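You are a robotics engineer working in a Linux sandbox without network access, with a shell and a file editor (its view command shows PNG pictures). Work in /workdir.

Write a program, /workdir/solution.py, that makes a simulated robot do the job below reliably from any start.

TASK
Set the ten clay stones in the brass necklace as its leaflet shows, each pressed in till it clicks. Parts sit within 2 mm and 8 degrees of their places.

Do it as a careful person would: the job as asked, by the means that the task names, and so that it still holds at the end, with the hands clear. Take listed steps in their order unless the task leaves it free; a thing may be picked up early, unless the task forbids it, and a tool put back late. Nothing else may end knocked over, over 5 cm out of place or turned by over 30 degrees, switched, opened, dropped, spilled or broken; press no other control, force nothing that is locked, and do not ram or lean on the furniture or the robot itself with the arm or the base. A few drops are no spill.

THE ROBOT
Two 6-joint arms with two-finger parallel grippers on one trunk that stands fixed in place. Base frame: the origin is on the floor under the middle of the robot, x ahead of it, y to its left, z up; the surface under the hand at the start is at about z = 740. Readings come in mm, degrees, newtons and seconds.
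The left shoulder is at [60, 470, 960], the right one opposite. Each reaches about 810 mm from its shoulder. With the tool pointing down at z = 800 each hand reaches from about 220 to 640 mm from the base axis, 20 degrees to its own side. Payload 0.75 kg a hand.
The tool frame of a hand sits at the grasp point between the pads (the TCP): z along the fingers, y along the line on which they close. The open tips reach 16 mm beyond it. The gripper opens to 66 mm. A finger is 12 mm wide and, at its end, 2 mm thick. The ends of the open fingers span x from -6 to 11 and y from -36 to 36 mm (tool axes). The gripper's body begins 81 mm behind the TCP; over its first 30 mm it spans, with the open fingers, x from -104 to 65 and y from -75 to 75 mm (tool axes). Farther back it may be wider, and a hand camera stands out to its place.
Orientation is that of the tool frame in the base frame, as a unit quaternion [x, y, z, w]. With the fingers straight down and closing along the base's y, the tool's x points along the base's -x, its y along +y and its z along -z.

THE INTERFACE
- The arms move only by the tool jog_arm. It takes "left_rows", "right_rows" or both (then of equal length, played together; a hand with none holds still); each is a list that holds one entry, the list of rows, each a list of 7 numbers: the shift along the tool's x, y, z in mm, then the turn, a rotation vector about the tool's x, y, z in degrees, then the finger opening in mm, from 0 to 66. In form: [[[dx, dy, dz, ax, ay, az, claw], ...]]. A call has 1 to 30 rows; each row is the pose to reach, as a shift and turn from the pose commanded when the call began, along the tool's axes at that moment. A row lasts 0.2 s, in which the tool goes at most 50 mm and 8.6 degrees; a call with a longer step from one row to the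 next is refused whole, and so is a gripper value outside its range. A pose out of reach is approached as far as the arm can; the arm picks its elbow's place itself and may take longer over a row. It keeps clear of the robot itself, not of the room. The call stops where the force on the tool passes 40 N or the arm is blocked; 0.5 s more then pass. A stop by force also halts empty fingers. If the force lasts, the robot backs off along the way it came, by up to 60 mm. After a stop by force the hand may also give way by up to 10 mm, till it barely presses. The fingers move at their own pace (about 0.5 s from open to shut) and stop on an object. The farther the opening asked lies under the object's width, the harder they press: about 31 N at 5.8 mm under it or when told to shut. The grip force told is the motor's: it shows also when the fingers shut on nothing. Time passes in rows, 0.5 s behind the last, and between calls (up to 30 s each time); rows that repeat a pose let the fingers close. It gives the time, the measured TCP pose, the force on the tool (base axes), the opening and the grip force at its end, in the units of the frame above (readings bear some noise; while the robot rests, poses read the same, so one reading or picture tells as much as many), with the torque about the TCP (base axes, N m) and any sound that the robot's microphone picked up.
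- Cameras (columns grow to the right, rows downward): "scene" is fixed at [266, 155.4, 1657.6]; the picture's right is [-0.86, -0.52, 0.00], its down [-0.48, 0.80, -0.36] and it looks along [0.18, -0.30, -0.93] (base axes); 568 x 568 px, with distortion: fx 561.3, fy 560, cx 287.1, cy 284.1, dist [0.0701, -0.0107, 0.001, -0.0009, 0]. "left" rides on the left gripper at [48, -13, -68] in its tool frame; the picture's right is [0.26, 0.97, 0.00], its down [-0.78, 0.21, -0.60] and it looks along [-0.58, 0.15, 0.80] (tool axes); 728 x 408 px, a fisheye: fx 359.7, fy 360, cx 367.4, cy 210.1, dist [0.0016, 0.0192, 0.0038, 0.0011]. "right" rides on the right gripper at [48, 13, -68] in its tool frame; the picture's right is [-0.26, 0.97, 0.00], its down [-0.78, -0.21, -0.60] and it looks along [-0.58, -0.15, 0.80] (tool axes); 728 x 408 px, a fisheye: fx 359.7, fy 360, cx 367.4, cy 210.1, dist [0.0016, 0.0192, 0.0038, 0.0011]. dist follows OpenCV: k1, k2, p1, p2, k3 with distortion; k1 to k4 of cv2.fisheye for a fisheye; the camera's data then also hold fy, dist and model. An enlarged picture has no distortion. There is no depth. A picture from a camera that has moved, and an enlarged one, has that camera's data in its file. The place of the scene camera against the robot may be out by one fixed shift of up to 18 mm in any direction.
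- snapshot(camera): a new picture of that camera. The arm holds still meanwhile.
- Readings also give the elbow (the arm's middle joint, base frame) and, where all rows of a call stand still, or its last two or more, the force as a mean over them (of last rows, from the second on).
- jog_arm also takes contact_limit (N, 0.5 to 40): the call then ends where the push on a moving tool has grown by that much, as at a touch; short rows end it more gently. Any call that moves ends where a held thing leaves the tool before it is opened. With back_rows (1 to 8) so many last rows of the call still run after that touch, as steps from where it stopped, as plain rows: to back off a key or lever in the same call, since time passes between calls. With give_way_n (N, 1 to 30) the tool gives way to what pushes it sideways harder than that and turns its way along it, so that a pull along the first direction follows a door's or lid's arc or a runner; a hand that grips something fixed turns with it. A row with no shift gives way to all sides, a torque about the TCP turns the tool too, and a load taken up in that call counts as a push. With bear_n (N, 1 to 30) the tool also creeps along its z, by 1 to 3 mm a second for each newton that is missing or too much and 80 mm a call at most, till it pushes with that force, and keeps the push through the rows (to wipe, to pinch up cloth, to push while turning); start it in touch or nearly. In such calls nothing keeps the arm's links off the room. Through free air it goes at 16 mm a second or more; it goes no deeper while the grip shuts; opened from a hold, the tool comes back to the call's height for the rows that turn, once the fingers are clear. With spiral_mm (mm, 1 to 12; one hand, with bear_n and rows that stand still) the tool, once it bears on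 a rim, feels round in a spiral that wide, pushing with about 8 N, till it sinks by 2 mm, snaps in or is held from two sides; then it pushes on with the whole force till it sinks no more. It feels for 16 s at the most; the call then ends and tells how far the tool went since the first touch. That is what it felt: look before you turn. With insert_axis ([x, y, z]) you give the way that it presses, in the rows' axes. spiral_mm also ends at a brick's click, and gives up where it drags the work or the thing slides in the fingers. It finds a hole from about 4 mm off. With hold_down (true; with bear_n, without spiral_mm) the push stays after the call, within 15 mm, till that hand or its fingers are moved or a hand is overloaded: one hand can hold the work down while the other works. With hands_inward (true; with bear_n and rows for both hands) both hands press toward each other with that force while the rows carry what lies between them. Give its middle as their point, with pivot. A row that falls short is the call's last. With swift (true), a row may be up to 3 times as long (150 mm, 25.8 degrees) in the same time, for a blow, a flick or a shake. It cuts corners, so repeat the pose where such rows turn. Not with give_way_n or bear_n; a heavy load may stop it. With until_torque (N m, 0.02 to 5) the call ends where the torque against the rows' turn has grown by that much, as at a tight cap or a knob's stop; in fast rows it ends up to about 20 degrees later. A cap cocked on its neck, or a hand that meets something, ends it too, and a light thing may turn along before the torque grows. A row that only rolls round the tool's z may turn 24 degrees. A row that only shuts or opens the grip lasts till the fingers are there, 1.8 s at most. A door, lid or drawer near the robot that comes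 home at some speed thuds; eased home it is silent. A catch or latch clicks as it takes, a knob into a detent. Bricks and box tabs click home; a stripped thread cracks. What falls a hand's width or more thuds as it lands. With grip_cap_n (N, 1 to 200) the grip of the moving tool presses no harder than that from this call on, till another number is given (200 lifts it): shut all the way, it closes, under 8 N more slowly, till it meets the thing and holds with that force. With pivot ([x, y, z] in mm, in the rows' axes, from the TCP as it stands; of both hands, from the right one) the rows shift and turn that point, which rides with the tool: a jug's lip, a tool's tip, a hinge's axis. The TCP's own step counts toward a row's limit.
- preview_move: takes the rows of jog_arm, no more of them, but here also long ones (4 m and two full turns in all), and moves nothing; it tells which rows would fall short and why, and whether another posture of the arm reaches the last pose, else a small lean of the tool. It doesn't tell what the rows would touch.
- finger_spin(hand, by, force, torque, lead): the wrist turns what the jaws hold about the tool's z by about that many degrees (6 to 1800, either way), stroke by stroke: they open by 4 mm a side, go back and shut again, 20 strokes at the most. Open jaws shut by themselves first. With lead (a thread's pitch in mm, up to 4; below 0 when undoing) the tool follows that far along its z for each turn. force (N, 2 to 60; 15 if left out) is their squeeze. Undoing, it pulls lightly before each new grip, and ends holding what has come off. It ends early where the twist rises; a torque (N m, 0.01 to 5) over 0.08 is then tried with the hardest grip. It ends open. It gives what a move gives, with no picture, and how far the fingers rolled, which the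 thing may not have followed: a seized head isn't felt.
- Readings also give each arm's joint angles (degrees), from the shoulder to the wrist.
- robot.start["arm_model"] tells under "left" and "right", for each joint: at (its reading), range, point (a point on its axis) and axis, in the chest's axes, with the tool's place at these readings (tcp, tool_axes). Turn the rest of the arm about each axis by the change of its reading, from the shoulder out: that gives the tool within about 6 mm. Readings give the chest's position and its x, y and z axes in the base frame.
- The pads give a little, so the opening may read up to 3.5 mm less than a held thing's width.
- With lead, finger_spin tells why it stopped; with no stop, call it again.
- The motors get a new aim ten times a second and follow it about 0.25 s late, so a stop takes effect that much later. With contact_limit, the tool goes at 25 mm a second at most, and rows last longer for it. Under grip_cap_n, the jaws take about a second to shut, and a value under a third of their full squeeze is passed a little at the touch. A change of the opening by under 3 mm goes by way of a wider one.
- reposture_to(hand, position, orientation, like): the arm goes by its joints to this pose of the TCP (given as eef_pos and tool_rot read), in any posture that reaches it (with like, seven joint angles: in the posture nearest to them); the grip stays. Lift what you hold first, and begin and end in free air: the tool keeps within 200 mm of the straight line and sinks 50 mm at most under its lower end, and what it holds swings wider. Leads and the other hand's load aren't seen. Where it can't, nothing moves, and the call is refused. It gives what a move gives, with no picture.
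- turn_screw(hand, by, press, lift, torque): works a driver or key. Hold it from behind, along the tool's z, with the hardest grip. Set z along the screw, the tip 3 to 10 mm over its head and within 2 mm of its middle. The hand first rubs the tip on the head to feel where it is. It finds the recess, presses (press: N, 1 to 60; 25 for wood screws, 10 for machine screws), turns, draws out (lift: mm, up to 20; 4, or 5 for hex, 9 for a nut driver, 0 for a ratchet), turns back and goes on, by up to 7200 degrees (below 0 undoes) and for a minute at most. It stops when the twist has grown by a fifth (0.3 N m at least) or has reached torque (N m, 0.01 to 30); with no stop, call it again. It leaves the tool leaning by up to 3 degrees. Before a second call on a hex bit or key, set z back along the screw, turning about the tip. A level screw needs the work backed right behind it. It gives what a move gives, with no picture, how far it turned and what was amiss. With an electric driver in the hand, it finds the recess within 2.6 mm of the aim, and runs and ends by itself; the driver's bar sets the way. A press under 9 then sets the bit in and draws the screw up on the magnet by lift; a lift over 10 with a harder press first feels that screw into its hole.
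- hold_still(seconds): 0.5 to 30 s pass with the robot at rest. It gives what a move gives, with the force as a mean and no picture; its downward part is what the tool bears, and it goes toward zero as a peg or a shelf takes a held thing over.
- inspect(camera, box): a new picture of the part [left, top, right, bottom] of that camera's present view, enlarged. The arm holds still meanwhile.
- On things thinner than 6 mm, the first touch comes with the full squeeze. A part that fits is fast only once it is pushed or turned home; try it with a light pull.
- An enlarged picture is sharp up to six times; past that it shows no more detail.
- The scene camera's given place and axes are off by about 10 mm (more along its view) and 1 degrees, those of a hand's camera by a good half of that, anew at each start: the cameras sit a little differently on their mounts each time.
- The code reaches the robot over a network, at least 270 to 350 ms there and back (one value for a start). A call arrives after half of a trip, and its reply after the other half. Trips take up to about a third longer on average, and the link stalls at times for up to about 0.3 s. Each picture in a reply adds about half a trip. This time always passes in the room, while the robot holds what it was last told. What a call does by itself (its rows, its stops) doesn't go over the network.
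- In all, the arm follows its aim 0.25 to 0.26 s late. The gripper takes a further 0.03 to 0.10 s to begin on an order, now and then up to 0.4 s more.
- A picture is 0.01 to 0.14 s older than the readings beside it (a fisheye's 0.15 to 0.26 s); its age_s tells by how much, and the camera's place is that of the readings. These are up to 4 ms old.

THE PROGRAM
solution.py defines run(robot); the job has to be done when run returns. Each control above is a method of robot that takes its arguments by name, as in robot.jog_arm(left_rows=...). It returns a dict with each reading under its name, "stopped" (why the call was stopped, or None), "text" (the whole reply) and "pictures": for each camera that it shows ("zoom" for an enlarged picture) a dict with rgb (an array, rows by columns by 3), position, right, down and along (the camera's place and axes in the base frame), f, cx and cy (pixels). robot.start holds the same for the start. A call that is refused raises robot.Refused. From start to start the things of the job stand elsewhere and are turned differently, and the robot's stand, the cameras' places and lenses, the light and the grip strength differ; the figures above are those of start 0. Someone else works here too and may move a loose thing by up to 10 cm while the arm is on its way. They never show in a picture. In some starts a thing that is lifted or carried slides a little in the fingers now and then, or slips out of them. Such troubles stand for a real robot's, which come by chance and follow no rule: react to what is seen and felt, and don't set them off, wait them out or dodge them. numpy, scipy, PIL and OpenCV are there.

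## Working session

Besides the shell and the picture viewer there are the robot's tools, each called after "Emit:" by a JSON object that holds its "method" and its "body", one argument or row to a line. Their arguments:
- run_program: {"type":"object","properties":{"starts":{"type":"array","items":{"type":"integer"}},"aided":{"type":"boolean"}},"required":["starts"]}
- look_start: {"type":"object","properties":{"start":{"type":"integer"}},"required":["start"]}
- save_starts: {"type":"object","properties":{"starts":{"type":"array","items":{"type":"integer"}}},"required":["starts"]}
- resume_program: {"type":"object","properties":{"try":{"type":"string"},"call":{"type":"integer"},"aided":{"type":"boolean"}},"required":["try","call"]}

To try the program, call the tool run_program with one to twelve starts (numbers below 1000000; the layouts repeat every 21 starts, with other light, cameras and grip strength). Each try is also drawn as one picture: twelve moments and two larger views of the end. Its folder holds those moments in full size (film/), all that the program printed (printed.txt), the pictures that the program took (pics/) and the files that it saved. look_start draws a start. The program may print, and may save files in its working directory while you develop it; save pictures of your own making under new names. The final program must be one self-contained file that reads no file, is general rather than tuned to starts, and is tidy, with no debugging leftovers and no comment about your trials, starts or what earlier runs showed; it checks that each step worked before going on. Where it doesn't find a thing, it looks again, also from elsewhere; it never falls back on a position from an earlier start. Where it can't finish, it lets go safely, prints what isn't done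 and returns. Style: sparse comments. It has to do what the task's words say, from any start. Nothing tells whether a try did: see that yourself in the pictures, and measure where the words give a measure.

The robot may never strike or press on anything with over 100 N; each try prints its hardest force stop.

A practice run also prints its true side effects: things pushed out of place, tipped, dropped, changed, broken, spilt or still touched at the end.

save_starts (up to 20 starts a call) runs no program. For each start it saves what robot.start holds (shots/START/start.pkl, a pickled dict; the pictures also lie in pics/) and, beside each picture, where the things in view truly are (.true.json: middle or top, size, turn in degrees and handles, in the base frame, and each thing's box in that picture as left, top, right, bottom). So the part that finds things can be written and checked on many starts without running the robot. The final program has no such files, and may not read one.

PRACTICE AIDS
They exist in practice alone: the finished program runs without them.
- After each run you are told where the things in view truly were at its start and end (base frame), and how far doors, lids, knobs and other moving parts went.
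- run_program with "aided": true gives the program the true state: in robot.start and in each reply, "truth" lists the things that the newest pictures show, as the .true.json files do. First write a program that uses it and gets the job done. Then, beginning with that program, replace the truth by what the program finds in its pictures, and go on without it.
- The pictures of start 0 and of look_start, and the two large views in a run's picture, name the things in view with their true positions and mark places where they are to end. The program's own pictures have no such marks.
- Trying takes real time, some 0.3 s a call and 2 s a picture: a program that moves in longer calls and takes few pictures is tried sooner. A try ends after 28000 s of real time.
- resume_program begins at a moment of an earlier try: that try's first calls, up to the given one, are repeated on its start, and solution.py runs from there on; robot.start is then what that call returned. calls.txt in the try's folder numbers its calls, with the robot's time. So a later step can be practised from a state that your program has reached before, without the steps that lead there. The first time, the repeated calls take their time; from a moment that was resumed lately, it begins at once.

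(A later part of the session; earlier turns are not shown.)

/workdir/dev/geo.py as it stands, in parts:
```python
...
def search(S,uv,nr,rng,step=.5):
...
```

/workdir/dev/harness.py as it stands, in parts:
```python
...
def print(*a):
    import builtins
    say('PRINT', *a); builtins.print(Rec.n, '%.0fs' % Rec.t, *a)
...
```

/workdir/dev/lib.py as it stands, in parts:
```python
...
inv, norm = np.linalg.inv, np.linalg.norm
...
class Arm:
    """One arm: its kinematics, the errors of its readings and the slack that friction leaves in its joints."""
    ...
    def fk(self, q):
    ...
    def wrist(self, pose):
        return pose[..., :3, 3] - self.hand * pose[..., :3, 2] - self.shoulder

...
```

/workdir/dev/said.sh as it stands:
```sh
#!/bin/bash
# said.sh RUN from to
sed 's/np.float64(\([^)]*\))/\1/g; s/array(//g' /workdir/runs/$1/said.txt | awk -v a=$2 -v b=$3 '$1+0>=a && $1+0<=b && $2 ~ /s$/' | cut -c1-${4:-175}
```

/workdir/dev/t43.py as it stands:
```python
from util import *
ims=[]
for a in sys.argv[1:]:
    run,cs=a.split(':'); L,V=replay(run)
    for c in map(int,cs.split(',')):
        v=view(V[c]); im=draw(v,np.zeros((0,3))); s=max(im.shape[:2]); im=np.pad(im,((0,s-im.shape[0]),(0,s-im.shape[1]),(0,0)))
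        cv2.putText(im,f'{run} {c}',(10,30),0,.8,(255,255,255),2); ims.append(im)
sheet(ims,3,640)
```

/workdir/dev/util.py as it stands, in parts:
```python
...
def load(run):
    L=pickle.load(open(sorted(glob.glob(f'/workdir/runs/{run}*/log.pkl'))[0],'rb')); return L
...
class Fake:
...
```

```bash
cd /workdir; grep -n "SET\|!!" runs/018_start56/said.txt | cut -c1-120; dev/said.sh 018_start56 50 115
```

```text
24:52 99s    !! snap None 
26:53 101s SET 0 ['snap']
44:83 149s    !! snap None 
46:84 150s SET 1 ['snap']
71:122 202s SET 2 []
86:145 238s    !! snap None 
88:146 240s SET 3 ['snap']
113:183 298s    !! snap None 
115:184 300s SET 4 ['snap']
130:207 334s    !! snap None 
132:208 336s SET 6 ['snap']
144:228 374s    !! snap None 
146:230 377s SET 5 ['snap']
167:258 413s SET 7 []
182:283 455s    !! snap None 
184:284 457s SET 8 ['snap']
215:322 507s    !! snap None 
217:324 510s SET 9 ['snap']
52 99s    !! snap None 
52 99s press 8 [-1.0, 1.5, 12.5] [ 1.74 -1.23  1.81]
53 101s SET 0 ['snap']
56 107s stones [('pink ', 510.4, 262.2, 739.4, -11.6, 0.0), ('pink ', 633.4, 128.1, 739.4, -3.4, 0.0), ('teal ', 477.0, 164.1, 739.4, 52.6, 0.0), ('yello', 635.2, 208.2, 739.4
58 111s stones [('pink ', 632.5, 128.1, 739.4, -2.5, 0.0), ('yello', 634.2, 208.3, 739.4, -0.0, 0.0), ('purpl', 529.7, 217.8, 739.4, -25.8, 0.1)]
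60 115s stones [('small', 430.7, 108.6, 739.8, -2.4, 0.0), ('teal ', 477.7, 165.4, 739.4, 51.1, 0.0)]
60 115s hop small daisy 1 left cost 3.9 45 24 72 1
63 122s stones [('small', 430.6, 105.4, 739.9, -2.4, 0.0), ('teal ', 477.5, 162.2, 740.5, 53.8, 0.1)]
65 124s pick 91 0.76 [-0.17  0.1  -0.05 -0.03  0.04  0.24] miss [ 1.65  1.06 -1.03 -0.41  0.09  0.15] h 1.6
67 126s pick 92 0.77 [-0.12  0.05  0.12 -0.03  0.04  0.11] miss [ 0.87 -0.19  0.25 -0.25  0.04  0.04] h 0.1
68 128s width 23.4 24.999048076604282
71 134s held (97, 0.89, [-0.38, -0.06,  0.48, -0.37,  0.19, -0.16]))
71 134s rel [ 0.58 -1.3  25.62 -0.9   0.48  0.09] neck 211 0.96 [ 0.82 -2.76  1.51  0.2  -0.17 -0.12]
73 136s held (97, 0.89, [ 0.01, -0.13,  0.31, -0.29,  0.18,  0.  ]))
73 136s rel [ 0.28  2.    5.52  0.02  0.47 -0.29] neck 209 0.94 [ 0.28 -0.03  0.32  0.06 -0.19  0.03]
75 138s held (97, 0.89, [ 0.01, -0.14,  0.34, -0.28,  0.18, -0.01]))
75 138s rel [ 0.23 -0.22  5.73 -0.55  0.62  0.06] neck 185 0.93 [ 0.28 -0.05  0.5   0.06 -0.09  0.01]
77 140s held (97, 0.89, [ 0.01, -0.14,  0.28, -0.36,  0.16,  0.02]))
77 140s rel [ 0.57  0.59  2.66 -0.56  0.41  0.04] neck 180 0.94 [ 0.1  -0.03  0.36  0.06  0.16  0.02]
80 144s seated (106, 0.88, [-0.05, -0.11,  0.75,  0.07,  1.13,  0.05])) neck 229 0.93 [ 0.17  0.05  0.4   0.03 -0.09  0.06]
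83 149s    !! snap None 
83 149s press 8 [-6.2, 4.8, 11.2] [ 0.47 -0.85  1.28]
84 150s SET 1 ['snap']
84 150s hop small daisy 2 right cost 0.9 0 -12 72 2
88 165s stones [('small', 612.7, -247.1, 740.0, 29.7, 0.0)]
90 167s pick 109 0.91 [-0.08  0.05  0.07  0.01  0.02 -0.09] miss [-3.35 -0.47 -3.54  0.19 -0.4  -0.04] h 4.2
92 169s pick 108 0.9 [-0.11 -0.02  0.12  0.02  0.02 -0.06] miss [ 1.59 -0.24  0.93  0.04  0.44 -0.  ] h -1.2
94 170s pick 109 0.91 [ 0.01 -0.11 -0.    0.02  0.   -0.01] miss [ 1.66 -0.34  2.77  0.01  0.38  0.08] h -3.1
96 172s pick 108 0.9 [-0.08 -0.09  0.08  0.01  0.02 -0.06] miss [-2.48 -0.81 -1.32 -0.03  0.36 -0.01] h 1.8
98 174s pick 110 0.92 [ 0.03  0.12  0.25  0.03 -0.    0.  ] miss [ 0.48  0.54  2.83 -0.48  0.96 -0.4 ] h -2.9
100 176s pick 108 0.9 [ 0.1  -0.21  0.28  0.01  0.02 -0.1 ] miss [-0.29 -0.75  1.13 -0.23  1.13 -0.25] h -1.0
101 178s width 23.5 24.999048076604282
103 181s held (98, 0.82, [ 0.1 ,  0.02, -0.11,  0.1 ,  0.11,  0.25]))
103 181s rel [-1.46 -3.95 22.06 -0.01  0.69 -0.26] neck 276 0.9 [-0.73  1.   -0.    0.09 -0.29  0.1 ]
105 183s held (99, 0.82, [ 0.06, -0.  , -0.08,  0.07, -0.  ,  0.04]))
105 183s rel [-2.36  0.88  8.25  1.05  0.62 -0.08] neck 205 0.9 [ 0.36  0.03  0.27  0.08 -0.25 -0.  ]
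107 185s held (99, 0.82, [ 0.07, -0.01, -0.09,  0.07, -0.  ,  0.05]))
107 185s rel [-1.94  1.33  4.96  1.04  0.58  0.21] neck 194 0.93 [ 0.33 -0.01  0.29  0.11 -0.15  0.01]
109 187s held (98, 0.82, [ 0.06, -0.  , -0.07,  0.09,  0.01,  0.06]))
109 187s rel [ 0.06 -0.41  4.78  0.59  0.56  0.61] neck 194 0.89 [-0.27 -0.83  0.2   0.12 -0.1  -0.29]
111 188s held (98, 0.82, [ 0.1 ,  0.  , -0.12,  0.11,  0.02,  0.08]))
111 188s rel [ 0.16 -0.12  2.97  0.62  0.62  0.17] neck 178 0.9 [-0.37 -0.72  0.19  0.09 -0.07 -0.28]
114 192s seated (100, 0.83, [ 0.44, -0.06,  0.82,  0.11,  0.92,  0.22])) neck 268 0.91 [-0.33 -0.46  0.35  0.02 -0.13 -0.29]
```

```bash
cd /workdir; dev/said.sh 018_start42 192 300 150 | grep -v "held (" ; grep review runs/018_start56/said.txt | sed 's/np.float64(\([^)]*\))/\1/g; s/array(//g'
```

```text
192 284s seated (68, 1.0, [-0.07, -0.07,  1.75, -0.67,  0.37, -0.17])) neck 224 0.93 [ 0.29  0.01  0.67 -0.15 -0.02  0.  ]
194 287s    !! snap None 
195 289s press 8 [7.4, 6.6, 15.9] [-1.08 -1.07 -0.63]
196 290s SET 4 ['snap']
196 290s hop teal oval 6 right cost 6.1 0 12 180 6
199 298s stones [('teal ', 622.6, -282.1, 739.4, 116.0, 0.1)]
201 300s pick 120 1.0 [ 0.36  0.09 -0.09  0.   -0.03 -1.14] miss [-1.75  1.9  -2.71 -0.33 -0.2  -1.27] h 2.3
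203 302s pick 120 1.0 [ 0.34 -0.19 -0.15  0.05 -0.02 -1.37] miss [ 0.92 -0.98  2.45  0.53  0.36 -0.47] h -2.2
205 304s pick 120 1.0 [ 0.03  0.13  0.01 -0.   -0.04 -1.22] miss [-1.07  0.4   2.48  0.14 -0.29  0.31] h -2.6
207 306s pick 120 1.0 [ 0.22  0.   -0.01  0.07 -0.01 -1.17] miss [ 1.76 -1.92 -5.85  0.29 -0.12  0.04] h 6.1
209 307s pick 120 1.0 [ 0.08 -0.25 -0.15  0.12 -0.01 -1.27] miss [ 1.01 -1.96 -3.4   0.43 -0.21 -0.11] h 3.5
211 309s pick 120 1.0 [ 0.2   0.1  -0.07  0.08 -0.01 -1.28] miss [ 0.69 -1.84 -3.01  0.39 -0.31  0.16] h 3.1
212 311s PRINT Trying again: the fingers did not get round the teal oval stone.
213 312s hop teal oval 6 right cost 6.1 180 -16 180 6
216 322s stones [('teal ', 622.6, -281.1, 739.4, 113.9, 0.1)]
218 324s pick 120 1.0 [-0.34  0.31 -0.36  0.   -0.02  0.76] miss [-1.06  3.   -3.86 -0.2  -0.13  0.84] h 4.0
220 326s pick 120 1.0 [-0.16  0.54 -0.83  0.01 -0.07  0.36] miss [-0.65 -0.53  1.07  0.74 -0.08 -0.24] h -0.8
221 328s width 14.4 15.9987411579815
223 332s rel [-0.62  2.17 27.88  0.18  0.42 -0.34] neck 114 0.97 [ 0.28 -0.61 -0.45  0.03  0.23 -0.32]
225 334s rel [-1.89 -0.88 12.65 -0.61  0.69  0.16] neck 110 0.89 [-0.23  0.06 -0.48 -0.08  0.1   0.01]
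227 336s rel [-0.19 -1.48  9.87 -0.88  0.2  -0.03] neck 104 0.82 [-0.15 -0.09 -0.4  -0.11  0.06  0.06]
229 338s rel [-0.31 -0.18  8.01 -0.46  0.19  0.31] neck 102 0.8 [-0.27 -0.19 -0.27 -0.13  0.03  0.02]
231 339s rel [ 0.18  0.12  3.37 -0.38  0.05  0.36] neck 96 0.76 [-0.12 -0.08 -0.33 -0.16 -0.03  0.01]
234 342s seated (120, 1.0, [ 0.11,  0.06,  2.02, -0.08, -0.13,  0.21])) neck 158 0.95 [ 0.11 -0.31  0.09 -0.09  0.09  0.05]
236 345s    !! snap None 
237 347s press 8 [0.1, 0.6, 14.4] [-2.15  0.25 -0.21]
238 348s SET 6 ['snap']
238 348s hop teal oval 5 left cost 10.7 0 -36 0 5
243 361s stones [('teal ', 562.6, 114.5, 740.5, 22.9, 0.1)]
245 363s pick 120 1.0 [-0.4   0.14 -0.01 -0.02 -0.3  -0.18] miss [-1.84 -1.89 -1.35 -0.04 -0.25 -0.2 ] h 2.2
247 365s pick 120 1.0 [-0.56 -0.05 -0.17 -0.02 -0.31 -0.1 ] miss [-1.54 -1.26 -0.59 -0.07 -0.34 -0.16] h 1.4
249 367s pick 120 1.0 [-0.61 -0.01  0.13 -0.03 -0.29 -0.24] miss [ 1.07  0.45  0.8  -0.6   0.08  0.06] h -1.3
250 368s width 15.3 15.9987411579815
252 371s rel [-0.39  1.66 23.71 -8.71 -2.12 -2.33] neck 112 0.77 [ 0.27 -0.31  1.06 -0.15  0.16 -0.1 ]
254 373s rel [-4.35  4.67 12.89 -3.14 -1.35 -1.37] neck 74 0.65 [-0.2  -0.25  0.54  0.02  0.14  0.01]
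255 375s SHORT time_s: 374.6
256 375s rel [-4.94  4.32 11.42 -2.62 -1.17 -2.04] neck 84 0.7 [-0.44 -0.    0.4  -0.05  0.07 -0.14]
257 376s SHORT time_s: 376.1
258 376s rel [-5.27  4.06 11.16 -2.58 -1.15 -2.12] neck 85 0.71 [-0.24  0.01  0.29 -0.05  0.07 -0.06]
259 378s SHORT time_s: 377.7
260 378s rel [-5.52  4.17 10.55 -2.53 -1.1  -2.02] neck 82 0.7 [-0.49 -0.05  0.44 -0.06  0.04 -0.16]
261 379s SHORT time_s: 379.3
262 379s rel [-7.24  5.15  4.97 -2.43 -0.38 -2.42] neck 70 0.7 [-0.05  0.05  0.44 -0.   -0.21  0.27]
263 381s SHORT time_s: 380.8
264 381s rel [-7.32  5.28  4.91 -2.43 -0.33 -2.19] neck 78 0.77 [-0.36 -0.03  0.37  0.01 -0.2   0.02]
265 382s SHORT time_s: 382.4
266 382s rel [-7.53  5.36  4.93 -2.32 -0.2  -2.3 ] neck 74 0.73 [-0.35  0.06  0.67 -0.01 -0.23  0.06]
267 384s SHORT time_s: 383.9
268 384s rel [-7.46  5.25  4.99 -2.4  -0.21 -2.41] neck 72 0.71 [-0.25  0.06  0.6   0.02 -0.18  0.22]
270 386s rel [-7.23  5.2  25.75 -2.47 -0.41 -2.57] neck 106 0.79 [0.57 0.29 0.46 0.04 0.23 0.1 ]
271 387s SHORT time_s: 387.3
272 387s rel [-2.8   6.7  22.69 -1.74 -1.29 -1.81] neck 105 0.79 [-0.   -0.34  0.23 -0.1   0.08  0.04]
273 389s SHORT time_s: 388.9
274 389s rel [-2.21  4.82 21.15 -2.38 -1.54 -1.66] neck 90 0.72 [-0.27 -0.29  0.39  0.01  0.19 -0.01]
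275 390s SHORT time_s: 390.4
276 390s rel [-3.5   5.11 16.69 -2.15 -1.08 -1.94] neck 80 0.73 [-0.33 -0.29  0.36  0.    0.16 -0.03]
277 392s SHORT time_s: 392.1
278 392s rel [-4.48  5.84 13.03 -2.   -0.8  -1.93] neck 70 0.64 [-0.45  0.14  0.14 -0.02  0.09 -0.06]
279 394s SHORT time_s: 393.6
280 394s rel [-4.63  5.79 12.48 -1.95 -0.72 -1.92] neck 77 0.69 [-0.48  0.04  0.07 -0.04  0.04 -0.11]
281 395s SHORT time_s: 395.2
282 395s rel [-5.24  4.55 10.92 -2.2  -0.52 -2.17] neck 77 0.68 [-0.57  0.16 -0.08 -0.02  0.04 -0.1 ]
283 397s SHORT time_s: 396.8
284 397s rel [-5.41  4.87 10.2  -2.14 -0.49 -1.98] neck 74 0.65 [-0.73  0.07  0.03 -0.04  0.04 -0.3 ]
285 398s SHORT time_s: 398.4
286 398s rel [-5.52  5.07  9.54 -2.08 -0.43 -1.96] neck 80 0.71 [-0.71  0.08  0.17 -0.07  0.02 -0.31]
287 400s PRINT Trying again: the teal oval stone did not enter its setting.
291 409s down [ 5.94 -0.52 27.23  0.71 -1.64 -1.57]
293 411s down [ 3.99 -1.36  3.22  0.61 -1.5  -1.41]
295 413s down [ 4.42 -0.72  3.16  0.58 -1.54 -1.25]
297 414s down [ 4.88 -0.16  2.99  0.85 -1.62 -1.32]
299 416s down [ 4.66  0.06  3.18  0.67 -1.6  -1.07]
326 514s review 0 (192, 1.0, [-0.22, -0.05,  0.09,  0.36, -0.31, -0.13]))
326 514s review 1 (120, 1.0, [ 0.2 ,  0.13, -0.09, -0.11,  0.04, -0.06]))
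326 514s review 2 (120, 1.0, [-0.32, -0.04,  0.43, -0.68,  0.2 , -0.36]))
326 514s review 3 (63, 1.0, [ 0.17,  0.09, -0.05, -0.1 ,  0.04, -0.24]))
326 514s review 4 (66, 1.0, [ 0.05, -0.1 ,  0.12,  0.18,  0.08,  0.38]))
326 514s review 5 (66, 1.0, [ 0.1 ,  0.07, -0.02,  0.01,  0.03, -0.89]))
326 514s review 6 (66, 1.0, [-0.02, -0.13,  0.  , -0.03,  0.32, -1.24]))
326 514s review 7 (67, 0.99, [ 0.17,  0.04,  0.14, -0.06,  0.04,  0.  ]))
326 514s review 8 (68, 1.0, [ 0.07, -0.13,  0.12, -0.  , -0.04,  0.  ]))
326 514s review 9 (60, 1.0, [ 0.01, -0.  , -0.08, -0.1 ,  0.06, -0.11]))
```

```bash
cd /workdir; dev/said.sh 018_start56 114 123; dev/said.sh 018_start56 248 259; cat > dev/t50.py <<'EOF'
import glob,re,numpy as np
np.set_printoptions(suppress=True, linewidth=220, precision=2)
rows=[]
for f in sorted(glob.glob('/workdir/runs/01[3578]_*/said.txt')):
    kind=None; snapped=False; seq=[]
    for l in open(f):
        l=re.sub(r'np.float64\(([^)]*)\)',r'\1',l).replace('array(',''); w=l.split()
        if len(w)<3 or not w[0].isdigit(): continue
        if w[2]=='hop': kind=w[3]
        if '!! snap' in l: seq.append('SNAP')
        if '!! pop' in l: seq.append('POP')
        if w[2]=='seated' and 'None' not in l: seq.append('z%.2f'%float(re.search(r'\[([^\]]*)\]',l).group(1).split(',')[2]))
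        if w[2]=='press':
            F=eval(re.search(r'\[[^\]]*\]',l).group(0)); d=list(map(float,re.findall(r'\[([^\]]*)\]',l)[1].split()))
            seq.append('p%s(Fz%.0f,dz%.1f)'%(w[3],F[2],d[2]))
        if w[2]=='SET':
            rows.append((f.split('/')[-2],w[0],kind,seq)); seq=[]
import collections
c=collections.Counter()
for r in rows:
    s=r[3]; key=(r[2],'nosnap' if 'SNAP' not in s else 'early' if s.index('SNAP')<min(i for i,x in enumerate(s) if x[0]=='z') else 'press'); c[key]+=1
    if 'SNAP' not in s or sum(x[0]=='p' for x in s)>1 and key[1]=='press': print(*r[:3],' '.join(s))
print(sorted(c.items()))
EOF
python3 dev/t50.py
```

```text
114 192s seated (100, 0.83, [ 0.44, -0.06,  0.82,  0.11,  0.92,  0.22])) neck 268 0.91 [-0.33 -0.46  0.35  0.02 -0.13 -0.29]
117 196s press 8 [7.5, 6.0, -0.1] [-0.34 -0.64 -0.73]
118 198s press 5 [6.9, 6.7, 4.0] [-0.48 -0.9  -0.77]
119 199s press 5 [2.1, 2.9, 8.0] [-0.67 -1.24 -0.79]
122 202s seated (94, 0.78, [ 0.03,  0.42,  0.84, -0.29,  0.49,  0.86])) neck 408 0.94 [-1.25  0.49  0.06  0.03 -0.07 -0.62]
122 202s SET 2 []
122 202s hop pink square 3 left cost 6.7 0 -32 0 3
250 403s seated (68, 0.96, [-0.22, -0.21,  0.88, -0.12, -0.31,  0.  ])) neck 101 0.75 [ 0.31  0.26  0.35  0.07  0.2  -0.57]
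253 407s press 8 [-1.6, 1.0, 12.9] [ 0.61 -1.31  1.55]
254 409s press 5 [11.6, -9.7, 20.6] [ 0.65 -1.25  1.36]
255 410s press 5 [-9.8, 8.8, 22.9] [ 0.36 -1.14  1.45]
258 413s seated (70, 1.0, [-0.2 , -0.16,  0.92, -0.24, -0.23,  0.  ])) neck 106 0.86 [ 0.01 -0.04 -0.25 -0.03  0.12  0.13]
258 413s SET 7 []
258 413s hop yellow round 8 right cost 2.6 117 -20 270 8
013_start11 312 large z-0.91 p8(Fz19,dz0.7) p6(Fz25,dz0.6) p6(Fz28,dz0.6) z-0.99
013_start11 322 small z-0.42 p8(Fz16,dz0.9) p6(Fz19,dz0.8) p6(Fz27,dz0.7) z-0.31
013_start11 332 small z-0.47 p8(Fz13,dz0.6) p6(Fz20,dz0.5) p6(Fz26,dz0.4) z-0.57
013_start11 342 pink z0.08 p8(Fz14,dz0.8) p6(Fz22,dz0.7) p6(Fz28,dz0.6) z-0.01
013_start11 352 pink z0.37 p8(Fz11,dz1.2) p6(Fz18,dz1.1) p6(Fz26,dz0.9) z0.22
013_start11 362 teal z0.78 p8(Fz14,dz1.0) p6(Fz20,dz0.8) p6(Fz27,dz0.7) z1.14
013_start12 199 teal z0.05 p8(Fz16,dz0.3) p6(Fz20,dz0.3) p6(Fz27,dz0.3) z-0.28
013_start12 275 yellow z0.62 p8(Fz-0,dz2.6) SNAP p6(Fz3,dz0.8)
013_start12 320 large z-0.32 p8(Fz18,dz1.0) p6(Fz20,dz1.0) p6(Fz29,dz0.9) z-0.41
013_start12 330 small z-0.51 p8(Fz18,dz1.4) p6(Fz23,dz1.4) p6(Fz28,dz1.4) z-2.34
013_start12 340 small z-0.99 p8(Fz14,dz0.8) p6(Fz22,dz0.7) p6(Fz30,dz0.6) z-1.07
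013_start12 351 pink z0.27 p8(Fz16,dz1.0) p6(Fz24,dz0.9) p6(Fz26,dz0.8) z0.17
013_start12 363 pink z0.48 p8(Fz16,dz0.8) p6(Fz22,dz0.7) p6(Fz27,dz0.7) z0.34
013_start12 374 teal z-0.05 p8(Fz16,dz1.0) p6(Fz20,dz0.9) p6(Fz26,dz0.8) z0.06
013_start12 391 teal z-0.10 p8(Fz16,dz0.6) p6(Fz21,dz0.6) p6(Fz27,dz0.5) z-0.02
013_start2 214 teal z1.47 p8(Fz1,dz2.6) SNAP p6(Fz6,dz1.4)
013_start8 139 pink POP z-0.75 p8(Fz1,dz1.3) SNAP p6(Fz5,dz1.2)
015_start17 273 yellow z1.89 p8(Fz0,dz2.2) p6(Fz4,dz1.6) SNAP p6(Fz10,dz1.0)
015_start32 153 pink z1.59 p8(Fz1,dz2.2) SNAP p6(Fz4,dz1.5)
015_start33 256 yellow z2.15 p8(Fz1,dz2.5) SNAP p6(Fz4,dz1.4)
015_start35 343 yellow z2.71 p8(Fz3,dz3.8) SNAP p6(Fz9,dz0.4)
015_start6 83 small z0.30 p8(Fz0,dz1.6) SNAP p6(Fz7,dz0.3)
015_start8 106 small z1.39 p8(Fz0,dz2.2) SNAP p6(Fz6,dz1.0)
015_start8 211 teal z1.41 p8(Fz0,dz2.5) SNAP p6(Fz4,dz1.2)
017_start23 90 small z1.44 p8(Fz-0,dz3.1) SNAP p5(Fz7,dz1.3)
017_start26 228 yellow z0.99 p8(Fz17,dz1.2) p5(Fz22,dz1.4) p5(Fz27,dz1.4) z1.19
017_start27 251 yellow z0.86 p8(Fz2,dz0.6) p5(Fz5,dz0.4) p5(Fz10,dz0.3) z0.83
017_start30 236 teal z0.72 p8(Fz12,dz0.7) p5(Fz19,dz0.5) p5(Fz23,dz0.3) z0.83
017_start31 231 teal z1.79 p8(Fz-2,dz2.9) SNAP p5(Fz4,dz1.9)
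018_start38 253 yellow z1.79 p8(Fz-0,dz2.4) SNAP p5(Fz6,dz0.9)
018_start44 58 large z-0.21 p8(Fz13,dz0.1) p5(Fz21,dz-0.3) p5(Fz26,dz-0.4) z-0.52
018_start49 354 purple z0.78 p8(Fz15,dz1.5) p5(Fz18,dz1.4) p5(Fz24,dz1.4) z0.91
018_start56 122 small z0.82 p8(Fz-0,dz-0.7) p5(Fz4,dz-0.8) p5(Fz8,dz-0.8) z0.84
018_start56 258 yellow z0.88 p8(Fz13,dz1.6) p5(Fz21,dz1.4) p5(Fz23,dz1.4) z0.92
018_start63 282 yellow z0.69 p8(Fz15,dz0.2) p5(Fz20,dz0.0) p5(Fz21,dz-0.1) z0.73
[(('large', 'early'), 4), (('large', 'nosnap'), 3), (('large', 'press'), 43), (('pink', 'early'), 21), (('pink', 'nosnap'), 4), (('pink', 'press'), 74), (('purple', 'early'), 7), (('purple', 'nosnap'), 1), (('purple', 'press'), 35), (('small', 'early'), 4), (('small', 'nosnap'), 5), (('small', 'press'), 91), (('teal', 'early'), 7), (('teal', 'nosnap'), 5), (('teal', 'press'), 85), (('yellow', 'early'), 26), (('yellow', 'nosnap'), 4), (('yellow', 'press'), 59)]
```

```bash
cd /workdir; dev/said.sh 018_start42 250 254 150; dev/said.sh 018_start42 299 330 150 | grep -v "held (" | head -40; echo ...; dev/said.sh 018_start42 363 425 150 | grep -v "held ("; dev/said.sh 018_start49 262 290 150; cd dev; python3 - <<'EOF'
from util import *
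n=0;m=0
for run in ('018_start56','018_start44','018_start63'):
    for nm,k,r in load(run):
        if nm=='inspect':
            n+=1; m+=bool(r.get('heard')); last=r
print(n,m,last.keys(),last['text'][:300])
EOF
```

```text
250 368s width 15.3 15.9987411579815
252 371s held (70, 0.97, [ 0.85, -0.77,  2.34, -9.13, -2.23, -2.57]))
252 371s rel [-0.39  1.66 23.71 -8.71 -2.12 -2.33] neck 112 0.77 [ 0.27 -0.31  1.06 -0.15  0.16 -0.1 ]
254 373s held (70, 0.99, [ 0.05,  0.02, -0.02,  0.03,  0.02, -0.15]))
254 373s rel [-4.35  4.67 12.89 -3.14 -1.35 -1.37] neck 74 0.65 [-0.2  -0.25  0.54  0.02  0.14  0.01]
299 416s down [ 4.66  0.06  3.18  0.67 -1.6  -1.07]
302 421s hop teal oval 5 left cost 10.9 0 -36 0 5
304 423s stones [('teal ', 562.9, 112.0, 739.8, -83.1, 0.1), ('yello', 644.5, 107.4, 740.4, -0.0, 0.3)]
306 425s pick 120 1.0 [-0.54  0.24  0.72  0.02 -0.12 -0.19] miss [-3.08 -1.51  2.29  0.09 -0.46  0.64] h -0.0
308 427s pick 120 1.0 [-0.66  0.08  0.59  0.02 -0.22  0.03] miss [-1.39  0.52  0.69  0.2  -0.6   0.43] h 0.3
309 429s width 14.2 15.9987411579815
312 437s rel [ 3.64  3.28 30.83 -0.19 -1.41  1.54] neck 129 0.84 [ 0.2  -0.13  0.03 -0.12 -0.06 -0.15]
314 439s rel [ 4.18 -2.23 16.54 -1.37 -1.78  0.4 ] neck 108 0.75 [-0.03  0.14  0.34 -0.15  0.07  0.12]
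316 441s rel [ 3.1  -2.17 15.25 -1.4  -1.46  0.43] neck 101 0.73 [-0.13  0.16  0.29 -0.14  0.12  0.08]
318 442s rel [ 0.62 -0.87 13.11 -0.71 -0.63  0.02] neck 88 0.78 [ 0.03  0.14  0.41 -0.12  0.08  0.03]
320 444s rel [ 1.7  -0.37 13.73 -0.43 -0.97 -0.13] neck 89 0.76 [-0.13 -0.09  0.54 -0.14  0.08  0.06]
322 446s rel [ 1.11 -1.54 13.08 -0.65 -0.87 -0.34] neck 83 0.75 [-0.02 -0.13  0.28 -0.12  0.14  0.06]
324 448s rel [-0.4  -0.78 11.13 -0.59 -0.51 -0.28] neck 81 0.73 [-0.07  0.09  0.34 -0.03  0.22  0.06]
326 450s rel [ 1.03 -0.17 11.31 -0.47 -0.97 -0.17] neck 81 0.73 [ 0.05  0.05  0.37 -0.09  0.15  0.08]
328 452s rel [ 1.02 -0.16 10.99 -0.47 -0.92 -0.1 ] neck 80 0.74 [-0.07  0.09  0.48 -0.09  0.07  0.04]
330 453s rel [ 1.01 -1.92 10.89 -0.98 -1.06  0.07] neck 79 0.73 [-0.33  0.14  0.3  -0.11  0.11 -0.06]
...
363 484s PRINT Trying again: the teal oval stone did not enter its setting.
366 488s down [-1.01  4.6  13.48  0.68  0.72  0.12]
368 490s down [ 0.44 -1.79  2.14 -0.45  0.55 -0.37]
370 491s down [ 0.11  0.59  0.45  0.39  0.75 -0.27]
372 495s hop teal oval 5 left cost 10.8 0 -36 0 5
374 498s stones [('teal ', 563.1, 115.9, 739.8, 16.6, 0.0), ('yello', 643.6, 105.6, 741.2, 0.0, 0.3)]
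376 499s pick 120 1.0 [-0.6   0.02  0.66 -0.03 -0.31 -0.19] miss [-0.92  1.   -1.14 -0.16 -0.08 -0.07] h 1.5
378 501s pick 120 1.0 [-0.57  0.08  0.5  -0.03 -0.34 -0.15] miss [-2.68 -2.6  -1.31  0.62 -0.29 -0.17] h 2.6
380 503s pick 120 1.0 [-0.48  0.07  0.69 -0.04 -0.35 -0.14] miss [-0.93 -0.34 -0.2  -0.29  0.18 -0.03] h 0.7
381 505s width 14.5 15.9987411579815
383 508s rel [ 0.71  5.63 23.88  1.12 -0.33  0.14] neck 129 0.83 [-0.64 -0.64  0.12 -0.1   0.04  0.08]
385 509s rel [ 1.73 -2.97 15.64 -1.13 -0.75 -0.37] neck 83 0.72 [-0.07 -0.04  0.38 -0.05  0.12  0.06]
387 511s rel [ 0.34 -0.14 11.03 -0.23 -0.31 -0.2 ] neck 82 0.76 [-0.37 -0.02  0.23 -0.02  0.15 -0.  ]
389 513s rel [ 0.42 -0.56 11.37 -0.23 -0.36 -0.28] neck 77 0.7 [-0.13  0.04  0.17 -0.05  0.16  0.07]
391 515s rel [ 0.38 -1.52  9.83 -0.21 -0.36 -0.26] neck 77 0.71 [-0.35  0.    0.28  0.01  0.13 -0.06]
393 516s rel [ 0.17  0.16  6.55 -0.38 -0.38  0.35] neck 78 0.74 [-0.47 -0.02 -0.24  0.17  0.04 -0.14]
395 518s rel [ 0.14 -0.27  2.97  0.14 -0.15 -0.24] neck 77 0.67 [-0.51  0.06  0.3   0.07 -0.12 -0.25]
398 522s seated (89, 0.99, [-0.75,  0.23,  1.84, -0.19,  0.38, -0.38])) neck 113 0.81 [ 0.18 -0.09  0.45  0.05 -0.02 -0.17]
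400 525s    !! snap None 
401 527s press 8 [4.1, -2.6, 14.9] [ 0.35 -0.83  0.66]
402 528s SET 5 ['snap']
402 528s hop yellow round 7 left cost 10.1 342 -36 351 7
404 532s stones [('yello', 643.3, 105.8, 740.4, -0.0, 0.2)]
406 534s PRINT Trying again: the yellow round stone is not between the fingers.
409 539s stones [('yello', 645.2, 105.4, 739.8, 0.0, 0.1)]
409 539s hop yellow round 7 left cost 10.8 342 -36 351 7
411 542s stones [('yello', 643.4, 105.9, 740.7, 0.0, 0.2)]
413 544s PRINT Trying again: the yellow round stone is not between the fingers.
416 550s stones [('yello', 645.2, 105.5, 740.0, 0.0, 0.1)]
416 550s hop yellow round 7 left cost 10.7 342 -36 351 7
418 553s stones [('yello', 643.3, 105.9, 740.6, -0.0, 0.2)]
420 555s pick 120 1.0 [-0.08  0.11 -0.12 -0.13 -0.4   0.  ] miss [ 2.25 -0.16 -3.28 -0.28  0.78  0.36] h 1.3
422 557s pick 120 1.0 [-0.24 -0.03  0.23 -0.1  -0.33 -0.  ] miss [-3.57 -0.98 -3.01 -0.1  -0.95  0.06] h 4.5
424 558s pick 120 1.0 [-0.4   0.05  0.05 -0.12 -0.27 -0.  ] miss [-3.77 -0.36 -2.96 -0.3  -1.04 -0.43] h 4.6
262 410s press 8 [-7.6, -5.7, 12.9] [1.49 0.23 1.52]
265 413s seated (70, 1.0, [-0.23,  0.19,  1.14, -0.07, -0.88,  0.  ])) neck 159 0.95 [ 0.37 -0.28 -0.26 -0.16 -0.05  0.  ]
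265 413s SET 8 ['snap']
265 413s hop yellow round 7 right cost 20.0 36 -36 0 7
267 416s stones [('yello', 651.5, -89.8, 741.4, 0.0, 0.1)]
269 418s pick 111 0.92 [-0.22 -0.5   0.22  0.26 -0.3  -0.  ] miss [-1.14 -1.25 -2.2   0.05  0.11  0.12] h 2.5
271 420s pick 110 0.92 [-0.2  -0.37 -0.02  0.26 -0.29 -0.  ] miss [-4.28  1.24 -1.28 -0.39 -0.89  0.04] h 3.6
273 422s pick 108 0.9 [-0.21 -0.43  0.28  0.22 -0.3   0.  ] miss [ 1.64  0.43  1.89 -0.15  0.61 -0.34] h -2.5
275 424s pick 120 1.0 [-0.32 -0.48  0.28  0.22 -0.26 -0.  ] miss [-7.54 -1.48 -3.17  0.35 -0.08  0.12] h 7.0
277 425s pick 119 0.99 [-0.15 -0.67  0.04  0.24 -0.3  -0.  ] miss [-3.32  0.79 -0.93 -0.26  0.68  0.08] h 2.7
279 427s pick 110 0.92 [-0.26 -0.3  -0.04  0.22 -0.31 -0.  ] miss [ 1.76  0.58  1.74 -0.13  1.57  0.06] h -2.4
280 429s PRINT Trying again: the fingers did not get round the yellow round stone.
281 430s hop yellow round 7 right cost 28.1 36 -36 0 7
283 432s stones [('yello', 651.2, -89.7, 741.4, -0.0, 0.1)]
285 434s pick 120 1.0 [ 0.08 -0.42 -0.02  0.22 -0.25 -0.  ] miss [-6.81  3.14 -4.26 -0.12 -0.58  0.06] h 7.4
287 436s pick 107 0.89 [ 0.07 -0.59  0.09  0.22 -0.39  0.  ] miss [3.6  1.15 1.31 0.66 1.14 0.34] h -3.2
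289 438s pick 112 0.93 [ 0.05 -0.48  0.17  0.23 -0.31 -0.  ] miss [ 0.09 -1.16  0.09  1.03  0.58  0.39] h -0.1
290 440s width 13.2 14.99942884596257
338 0 dict_keys(['stopped', 'text', '1.40 times; it has an f, cx and cy of its own', 'pictures']) 1.40 times; it has an f, cx and cy of its own
```

```bash
cd /workdir/dev; cat > t51.py <<'EOF'
from util import *
run=sys.argv[1]; L=load(run); i=0; a0,b0=int(sys.argv[2]),int(sys.argv[3])
arms={s:Arm(Fake(L),s,[]) for s in('left','right')}
for n,k,r in L:
    if n not in('note','start'): i+=1
    if a0<=i<=b0 and n=='jog_arm': last=r
    if a0<=i<=b0 and n=='note' and k=='follow':
        a=arms[r[0]]; m=re.findall(r'out of reach[^\n]*',last['text'])
        print(i,'want',r[2][-1][:3],'aim',r[3][:3],'got',r[4][:3],'slack',r[6][:,1:3].ravel(),'reach %.0f'%norm(a.wrist(a.fk(r[2][-1]))),'aimreach %.0f'%norm(a.wrist(a.fk(r[3]))),last[r[0]+'_wrist_force'],m[0][55:120] if m else '')
EOF
python3 t51.py 018_start42 251 268; echo; python3 t51.py 018_start42 310 335; echo;  python3 t51.py 018_start49 266 290; python3 t43.py 018_start42:404,406,413
```

```text
251 want [-48.39  63.97  41.56] aim [-48.39  64.75  41.56] got [-48.27  64.06  41.71] slack [-1.78 -0.48  0.79 -0.  ] reach 585 aimreach 585 [-10.3, 10.2, 3.5] 
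253 want [-49.82  72.79  26.66] aim [-49.87  73.66  25.85] got [-49.47  70.15  31.42] slack [-1.73 -0.82  0.87 -0.34] reach 600 aimreach 601 [-11.6, 13.8, 3.4] 
255 want [-49.54  75.73  20.68] aim [-49.83  72.17  29.52] got [-49.58  70.39  31.25] slack [-1.14 -1.73  1.78 -0.92] reach 604 aimreach 598 [-4.7, 5.7, 1.6] row 1: joint 2 at its end (1 is at the shoulder); short by 6.0 mm
257 want [-49.6   75.57  21.09] aim [-49.81  72.1   29.62] got [-49.56  70.33  31.35] slack [-1.14 -1.73  1.78 -0.92] reach 604 aimreach 598 [2.4, -2.1, 1.7] row 1: joint 2 at its end (1 is at the shoulder); short by 4.0 mm
259 want [-49.63  75.66  20.95] aim [-49.84  72.21  29.47] got [-49.59  70.44  31.2 ] slack [-1.14 -1.73  1.78 -0.92] reach 604 aimreach 598 [0.0, 0.3, 1.4] row 1: joint 2 at its end (1 is at the shoulder); short by 4.0 mm
261 want [-49.66  75.55  21.17] aim [-49.86  72.22  30.36] got [-49.61  70.44  32.09] slack [-1.14 -1.73  1.78 -0.92] reach 604 aimreach 597 [-1.0, 1.1, 1.4] row 1: joint 2 at its end (1 is at the shoulder); short by 4.0 mm
263 want [-49.66  75.5   21.5 ] aim [-49.87  72.18  30.43] got [-49.62  70.41  32.16] slack [-1.14 -1.73  1.78 -0.92] reach 603 aimreach 597 [-6.2, 7.6, 1.6] row 1: joint 2 at its end (1 is at the shoulder); short by 5.0 mm
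265 want [-49.67  75.4   21.7 ] aim [-49.84  72.15  30.45] got [-49.59  70.37  32.18] slack [-1.14 -1.73  1.78 -0.92] reach 603 aimreach 597 [-7.9, 9.6, 0.8] row 1: joint 2 at its end (1 is at the shoulder); short by 5.0 mm
267 want [-49.66  75.32  21.8 ] aim [-49.85  72.17  30.42] got [-49.6   70.39  32.15] slack [-1.14 -1.73  1.78 -0.92] reach 603 aimreach 597 [-6.7, 9.3, 1.7] row 1: joint 2 at its end (1 is at the shoulder); short by 5.0 mm

311 want [-48.18  63.11  42.94] aim [-48.37  64.51  41.54] got [-48.1   62.53  43.43] slack [-1.11 -1.88  1.4  -1.4 ] reach 583 aimreach 585 [-6.9, 8.5, 4.2] 
313 want [-48.16  64.22  43.97] aim [-48.37  66.2   41.54] got [-48.13  63.69  44.05] slack [-0.74 -2.08  1.98 -1.6 ] reach 581 aimreach 585 [-1.2, 0.4, 2.8] 
315 want [-48.17  64.02  44.41] aim [-48.37  66.02  41.54] got [-48.12  63.86  43.85] slack [-0.9  -2.08  2.   -1.6 ] reach 581 aimreach 585 [-2.9, 3.4, 2.6] 
317 want [-48.16  63.98  44.49] aim [-48.37  65.98  41.54] got [-48.09  63.73  44.09] slack [-1.02 -2.08  2.   -1.6 ] reach 581 aimreach 585 [-10.4, 10.5, 1.8] 
319 want [-48.15  64.    44.4 ] aim [-48.37  66.    41.54] got [-48.1   63.82  43.98] slack [-1.12 -2.08  2.   -1.6 ] reach 581 aimreach 585 [-7.2, 7.1, 3.0] 
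321 want [-48.17  64.02  44.35] aim [-48.37  66.02  41.54] got [-48.12  63.81  44.04] slack [-1.21 -2.08  2.   -1.6 ] reach 581 aimreach 585 [4.7, -5.5, 2.1] 
323 want [-48.18  64.09  44.25] aim [-48.37  66.09  41.54] got [-48.13  63.91  44.03] slack [-1.29 -2.08  2.   -1.6 ] reach 581 aimreach 585 [-2.6, 4.2, 1.5] 
325 want [-48.17  63.98  44.47] aim [-48.37  65.98  41.54] got [-48.16  63.88  44.29] slack [-1.39 -2.08  2.   -1.6 ] reach 581 aimreach 585 [-0.6, 0.3, 2.1] 
327 want [-48.18  63.93  44.59] aim [-48.37  65.93  41.54] got [-48.16  63.92  44.29] slack [-1.45 -2.08  2.   -1.6 ] reach 580 aimreach 585 [-0.7, 0.5, 1.6] 
329 want [-48.19  64.51  44.65] aim [-48.37  66.51  41.54] got [-48.18  63.98  44.18] slack [-1.5  -2.08  2.   -1.6 ] reach 580 aimreach 585 [1.0, -0.3, 2.8] 
331 want [-48.24  64.5   44.75] aim [-48.37  66.5   41.54] got [-48.19  64.22  44.5 ] slack [-1.5  -2.08  2.   -1.6 ] reach 580 aimreach 585 [-12.7, 15.1, 3.5] 
333 want [-48.26  64.48  44.79] aim [-48.37  66.48  41.54] got [-48.21  64.35  44.24] slack [-1.5  -2.08  2.   -1.6 ] reach 580 aimreach 585 [-3.3, 4.4, 2.0] 
335 want [-48.25  64.55  44.64] aim [-48.37  66.55  41.54] got [-48.22  64.35  44.28] slack [-1.5  -2.08  2.   -1.6 ] reach 580 aimreach 585 [-2.1, 2.2, 2.5] 

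266 want [31.58 63.5  42.15] aim [31.37 64.05 42.15] got [31.4  63.81 41.91] slack [-1.72 -0.77  0.55 -0.  ] reach 584 aimreach 584 [-2.2, -1.7, 2.3] 
268 want [32.01 67.65 40.6 ] aim [32.11 67.94 39.99] got [31.81 67.36 40.9 ] slack [-1.89 -0.62  0.29  0.24] reach 586 aimreach 587 [-15.4, -11.6, 4.1] 
270 want [31.87 67.6  40.98] aim [32.11 68.12 39.99] got [31.96 67.53 40.72] slack [-1.75 -0.88  0.52  0.07] reach 586 aimreach 587 [-1.9, -1.4, 2.7] 
272 want [31.98 67.74 40.7 ] aim [32.11 68.26 39.99] got [31.94 68.47 39.38] slack [-1.74 -0.88  0.53  0.07] reach 586 aimreach 587 [-14.5, -8.9, 3.2] 
274 want [31.98 68.34 39.12] aim [32.11 68.26 38.24] got [31.96 68.35 38.02] slack [-2.01 -0.88  0.11  0.07] reach 588 aimreach 589 [-18.4, -12.0, 3.6] 
276 want [31.98 68.7  38.16] aim [32.11 68.81 38.24] got [31.96 68.67 37.89] slack [-2.01 -0.21  0.11  0.5 ] reach 589 aimreach 589 [-1.2, -1.2, 2.9] 
278 want [31.97 68.81 37.99] aim [32.11 68.91 38.24] got [31.99 68.81 37.94] slack [-2.01 -0.21  0.11  0.5 ] reach 589 aimreach 589 [-13.5, -8.7, 3.3] 
280 want [32.03 69.11 37.32] aim [32.11 68.91 37.11] got [32.01 69.08 37.2 ] slack [-2.15 -0.21 -0.1   0.5 ] reach 590 aimreach 590 [-18.2, -11.2, 3.6] 
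281 want [31.99 65.84 37.85] aim [32.11 63.7  38.4 ] got [31.98 65.33 39.12] slack [-2.15 -0.12 -0.1   0.56] reach 590 aimreach 589 [19.9, 11.7, -4.6] 
282 want [31.99 63.74 41.27] aim [32.11 63.87 40.93] got [32.21 64.05 40.25] slack [-1.79 -0.81  0.13 -0.33] reach 585 aimreach 586 [-12.0, -6.8, 1.8] 
284 want [32.03 67.58 40.73] aim [32.   67.52 41.09] got [32.26 67.23 40.44] slack [-1.91 -0.38 -0.06  0.34] reach 586 aimreach 585 [3.1, 2.6, 2.4] 
286 want [32.26 67.94 40.13] aim [32.   68.   41.09] got [32.31 67.99 40.32] slack [-1.83 -0.1   0.06  0.78] reach 587 aimreach 585 [3.3, 3.3, 4.5] 
288 want [32.32 68.06 39.79] aim [32.   68.   39.69] got [32.21 68.05 39.79] slack [-1.83 -0.1   0.06  0.78] reach 587 aimreach 587 [-15.5, -8.9, 2.9] 
```

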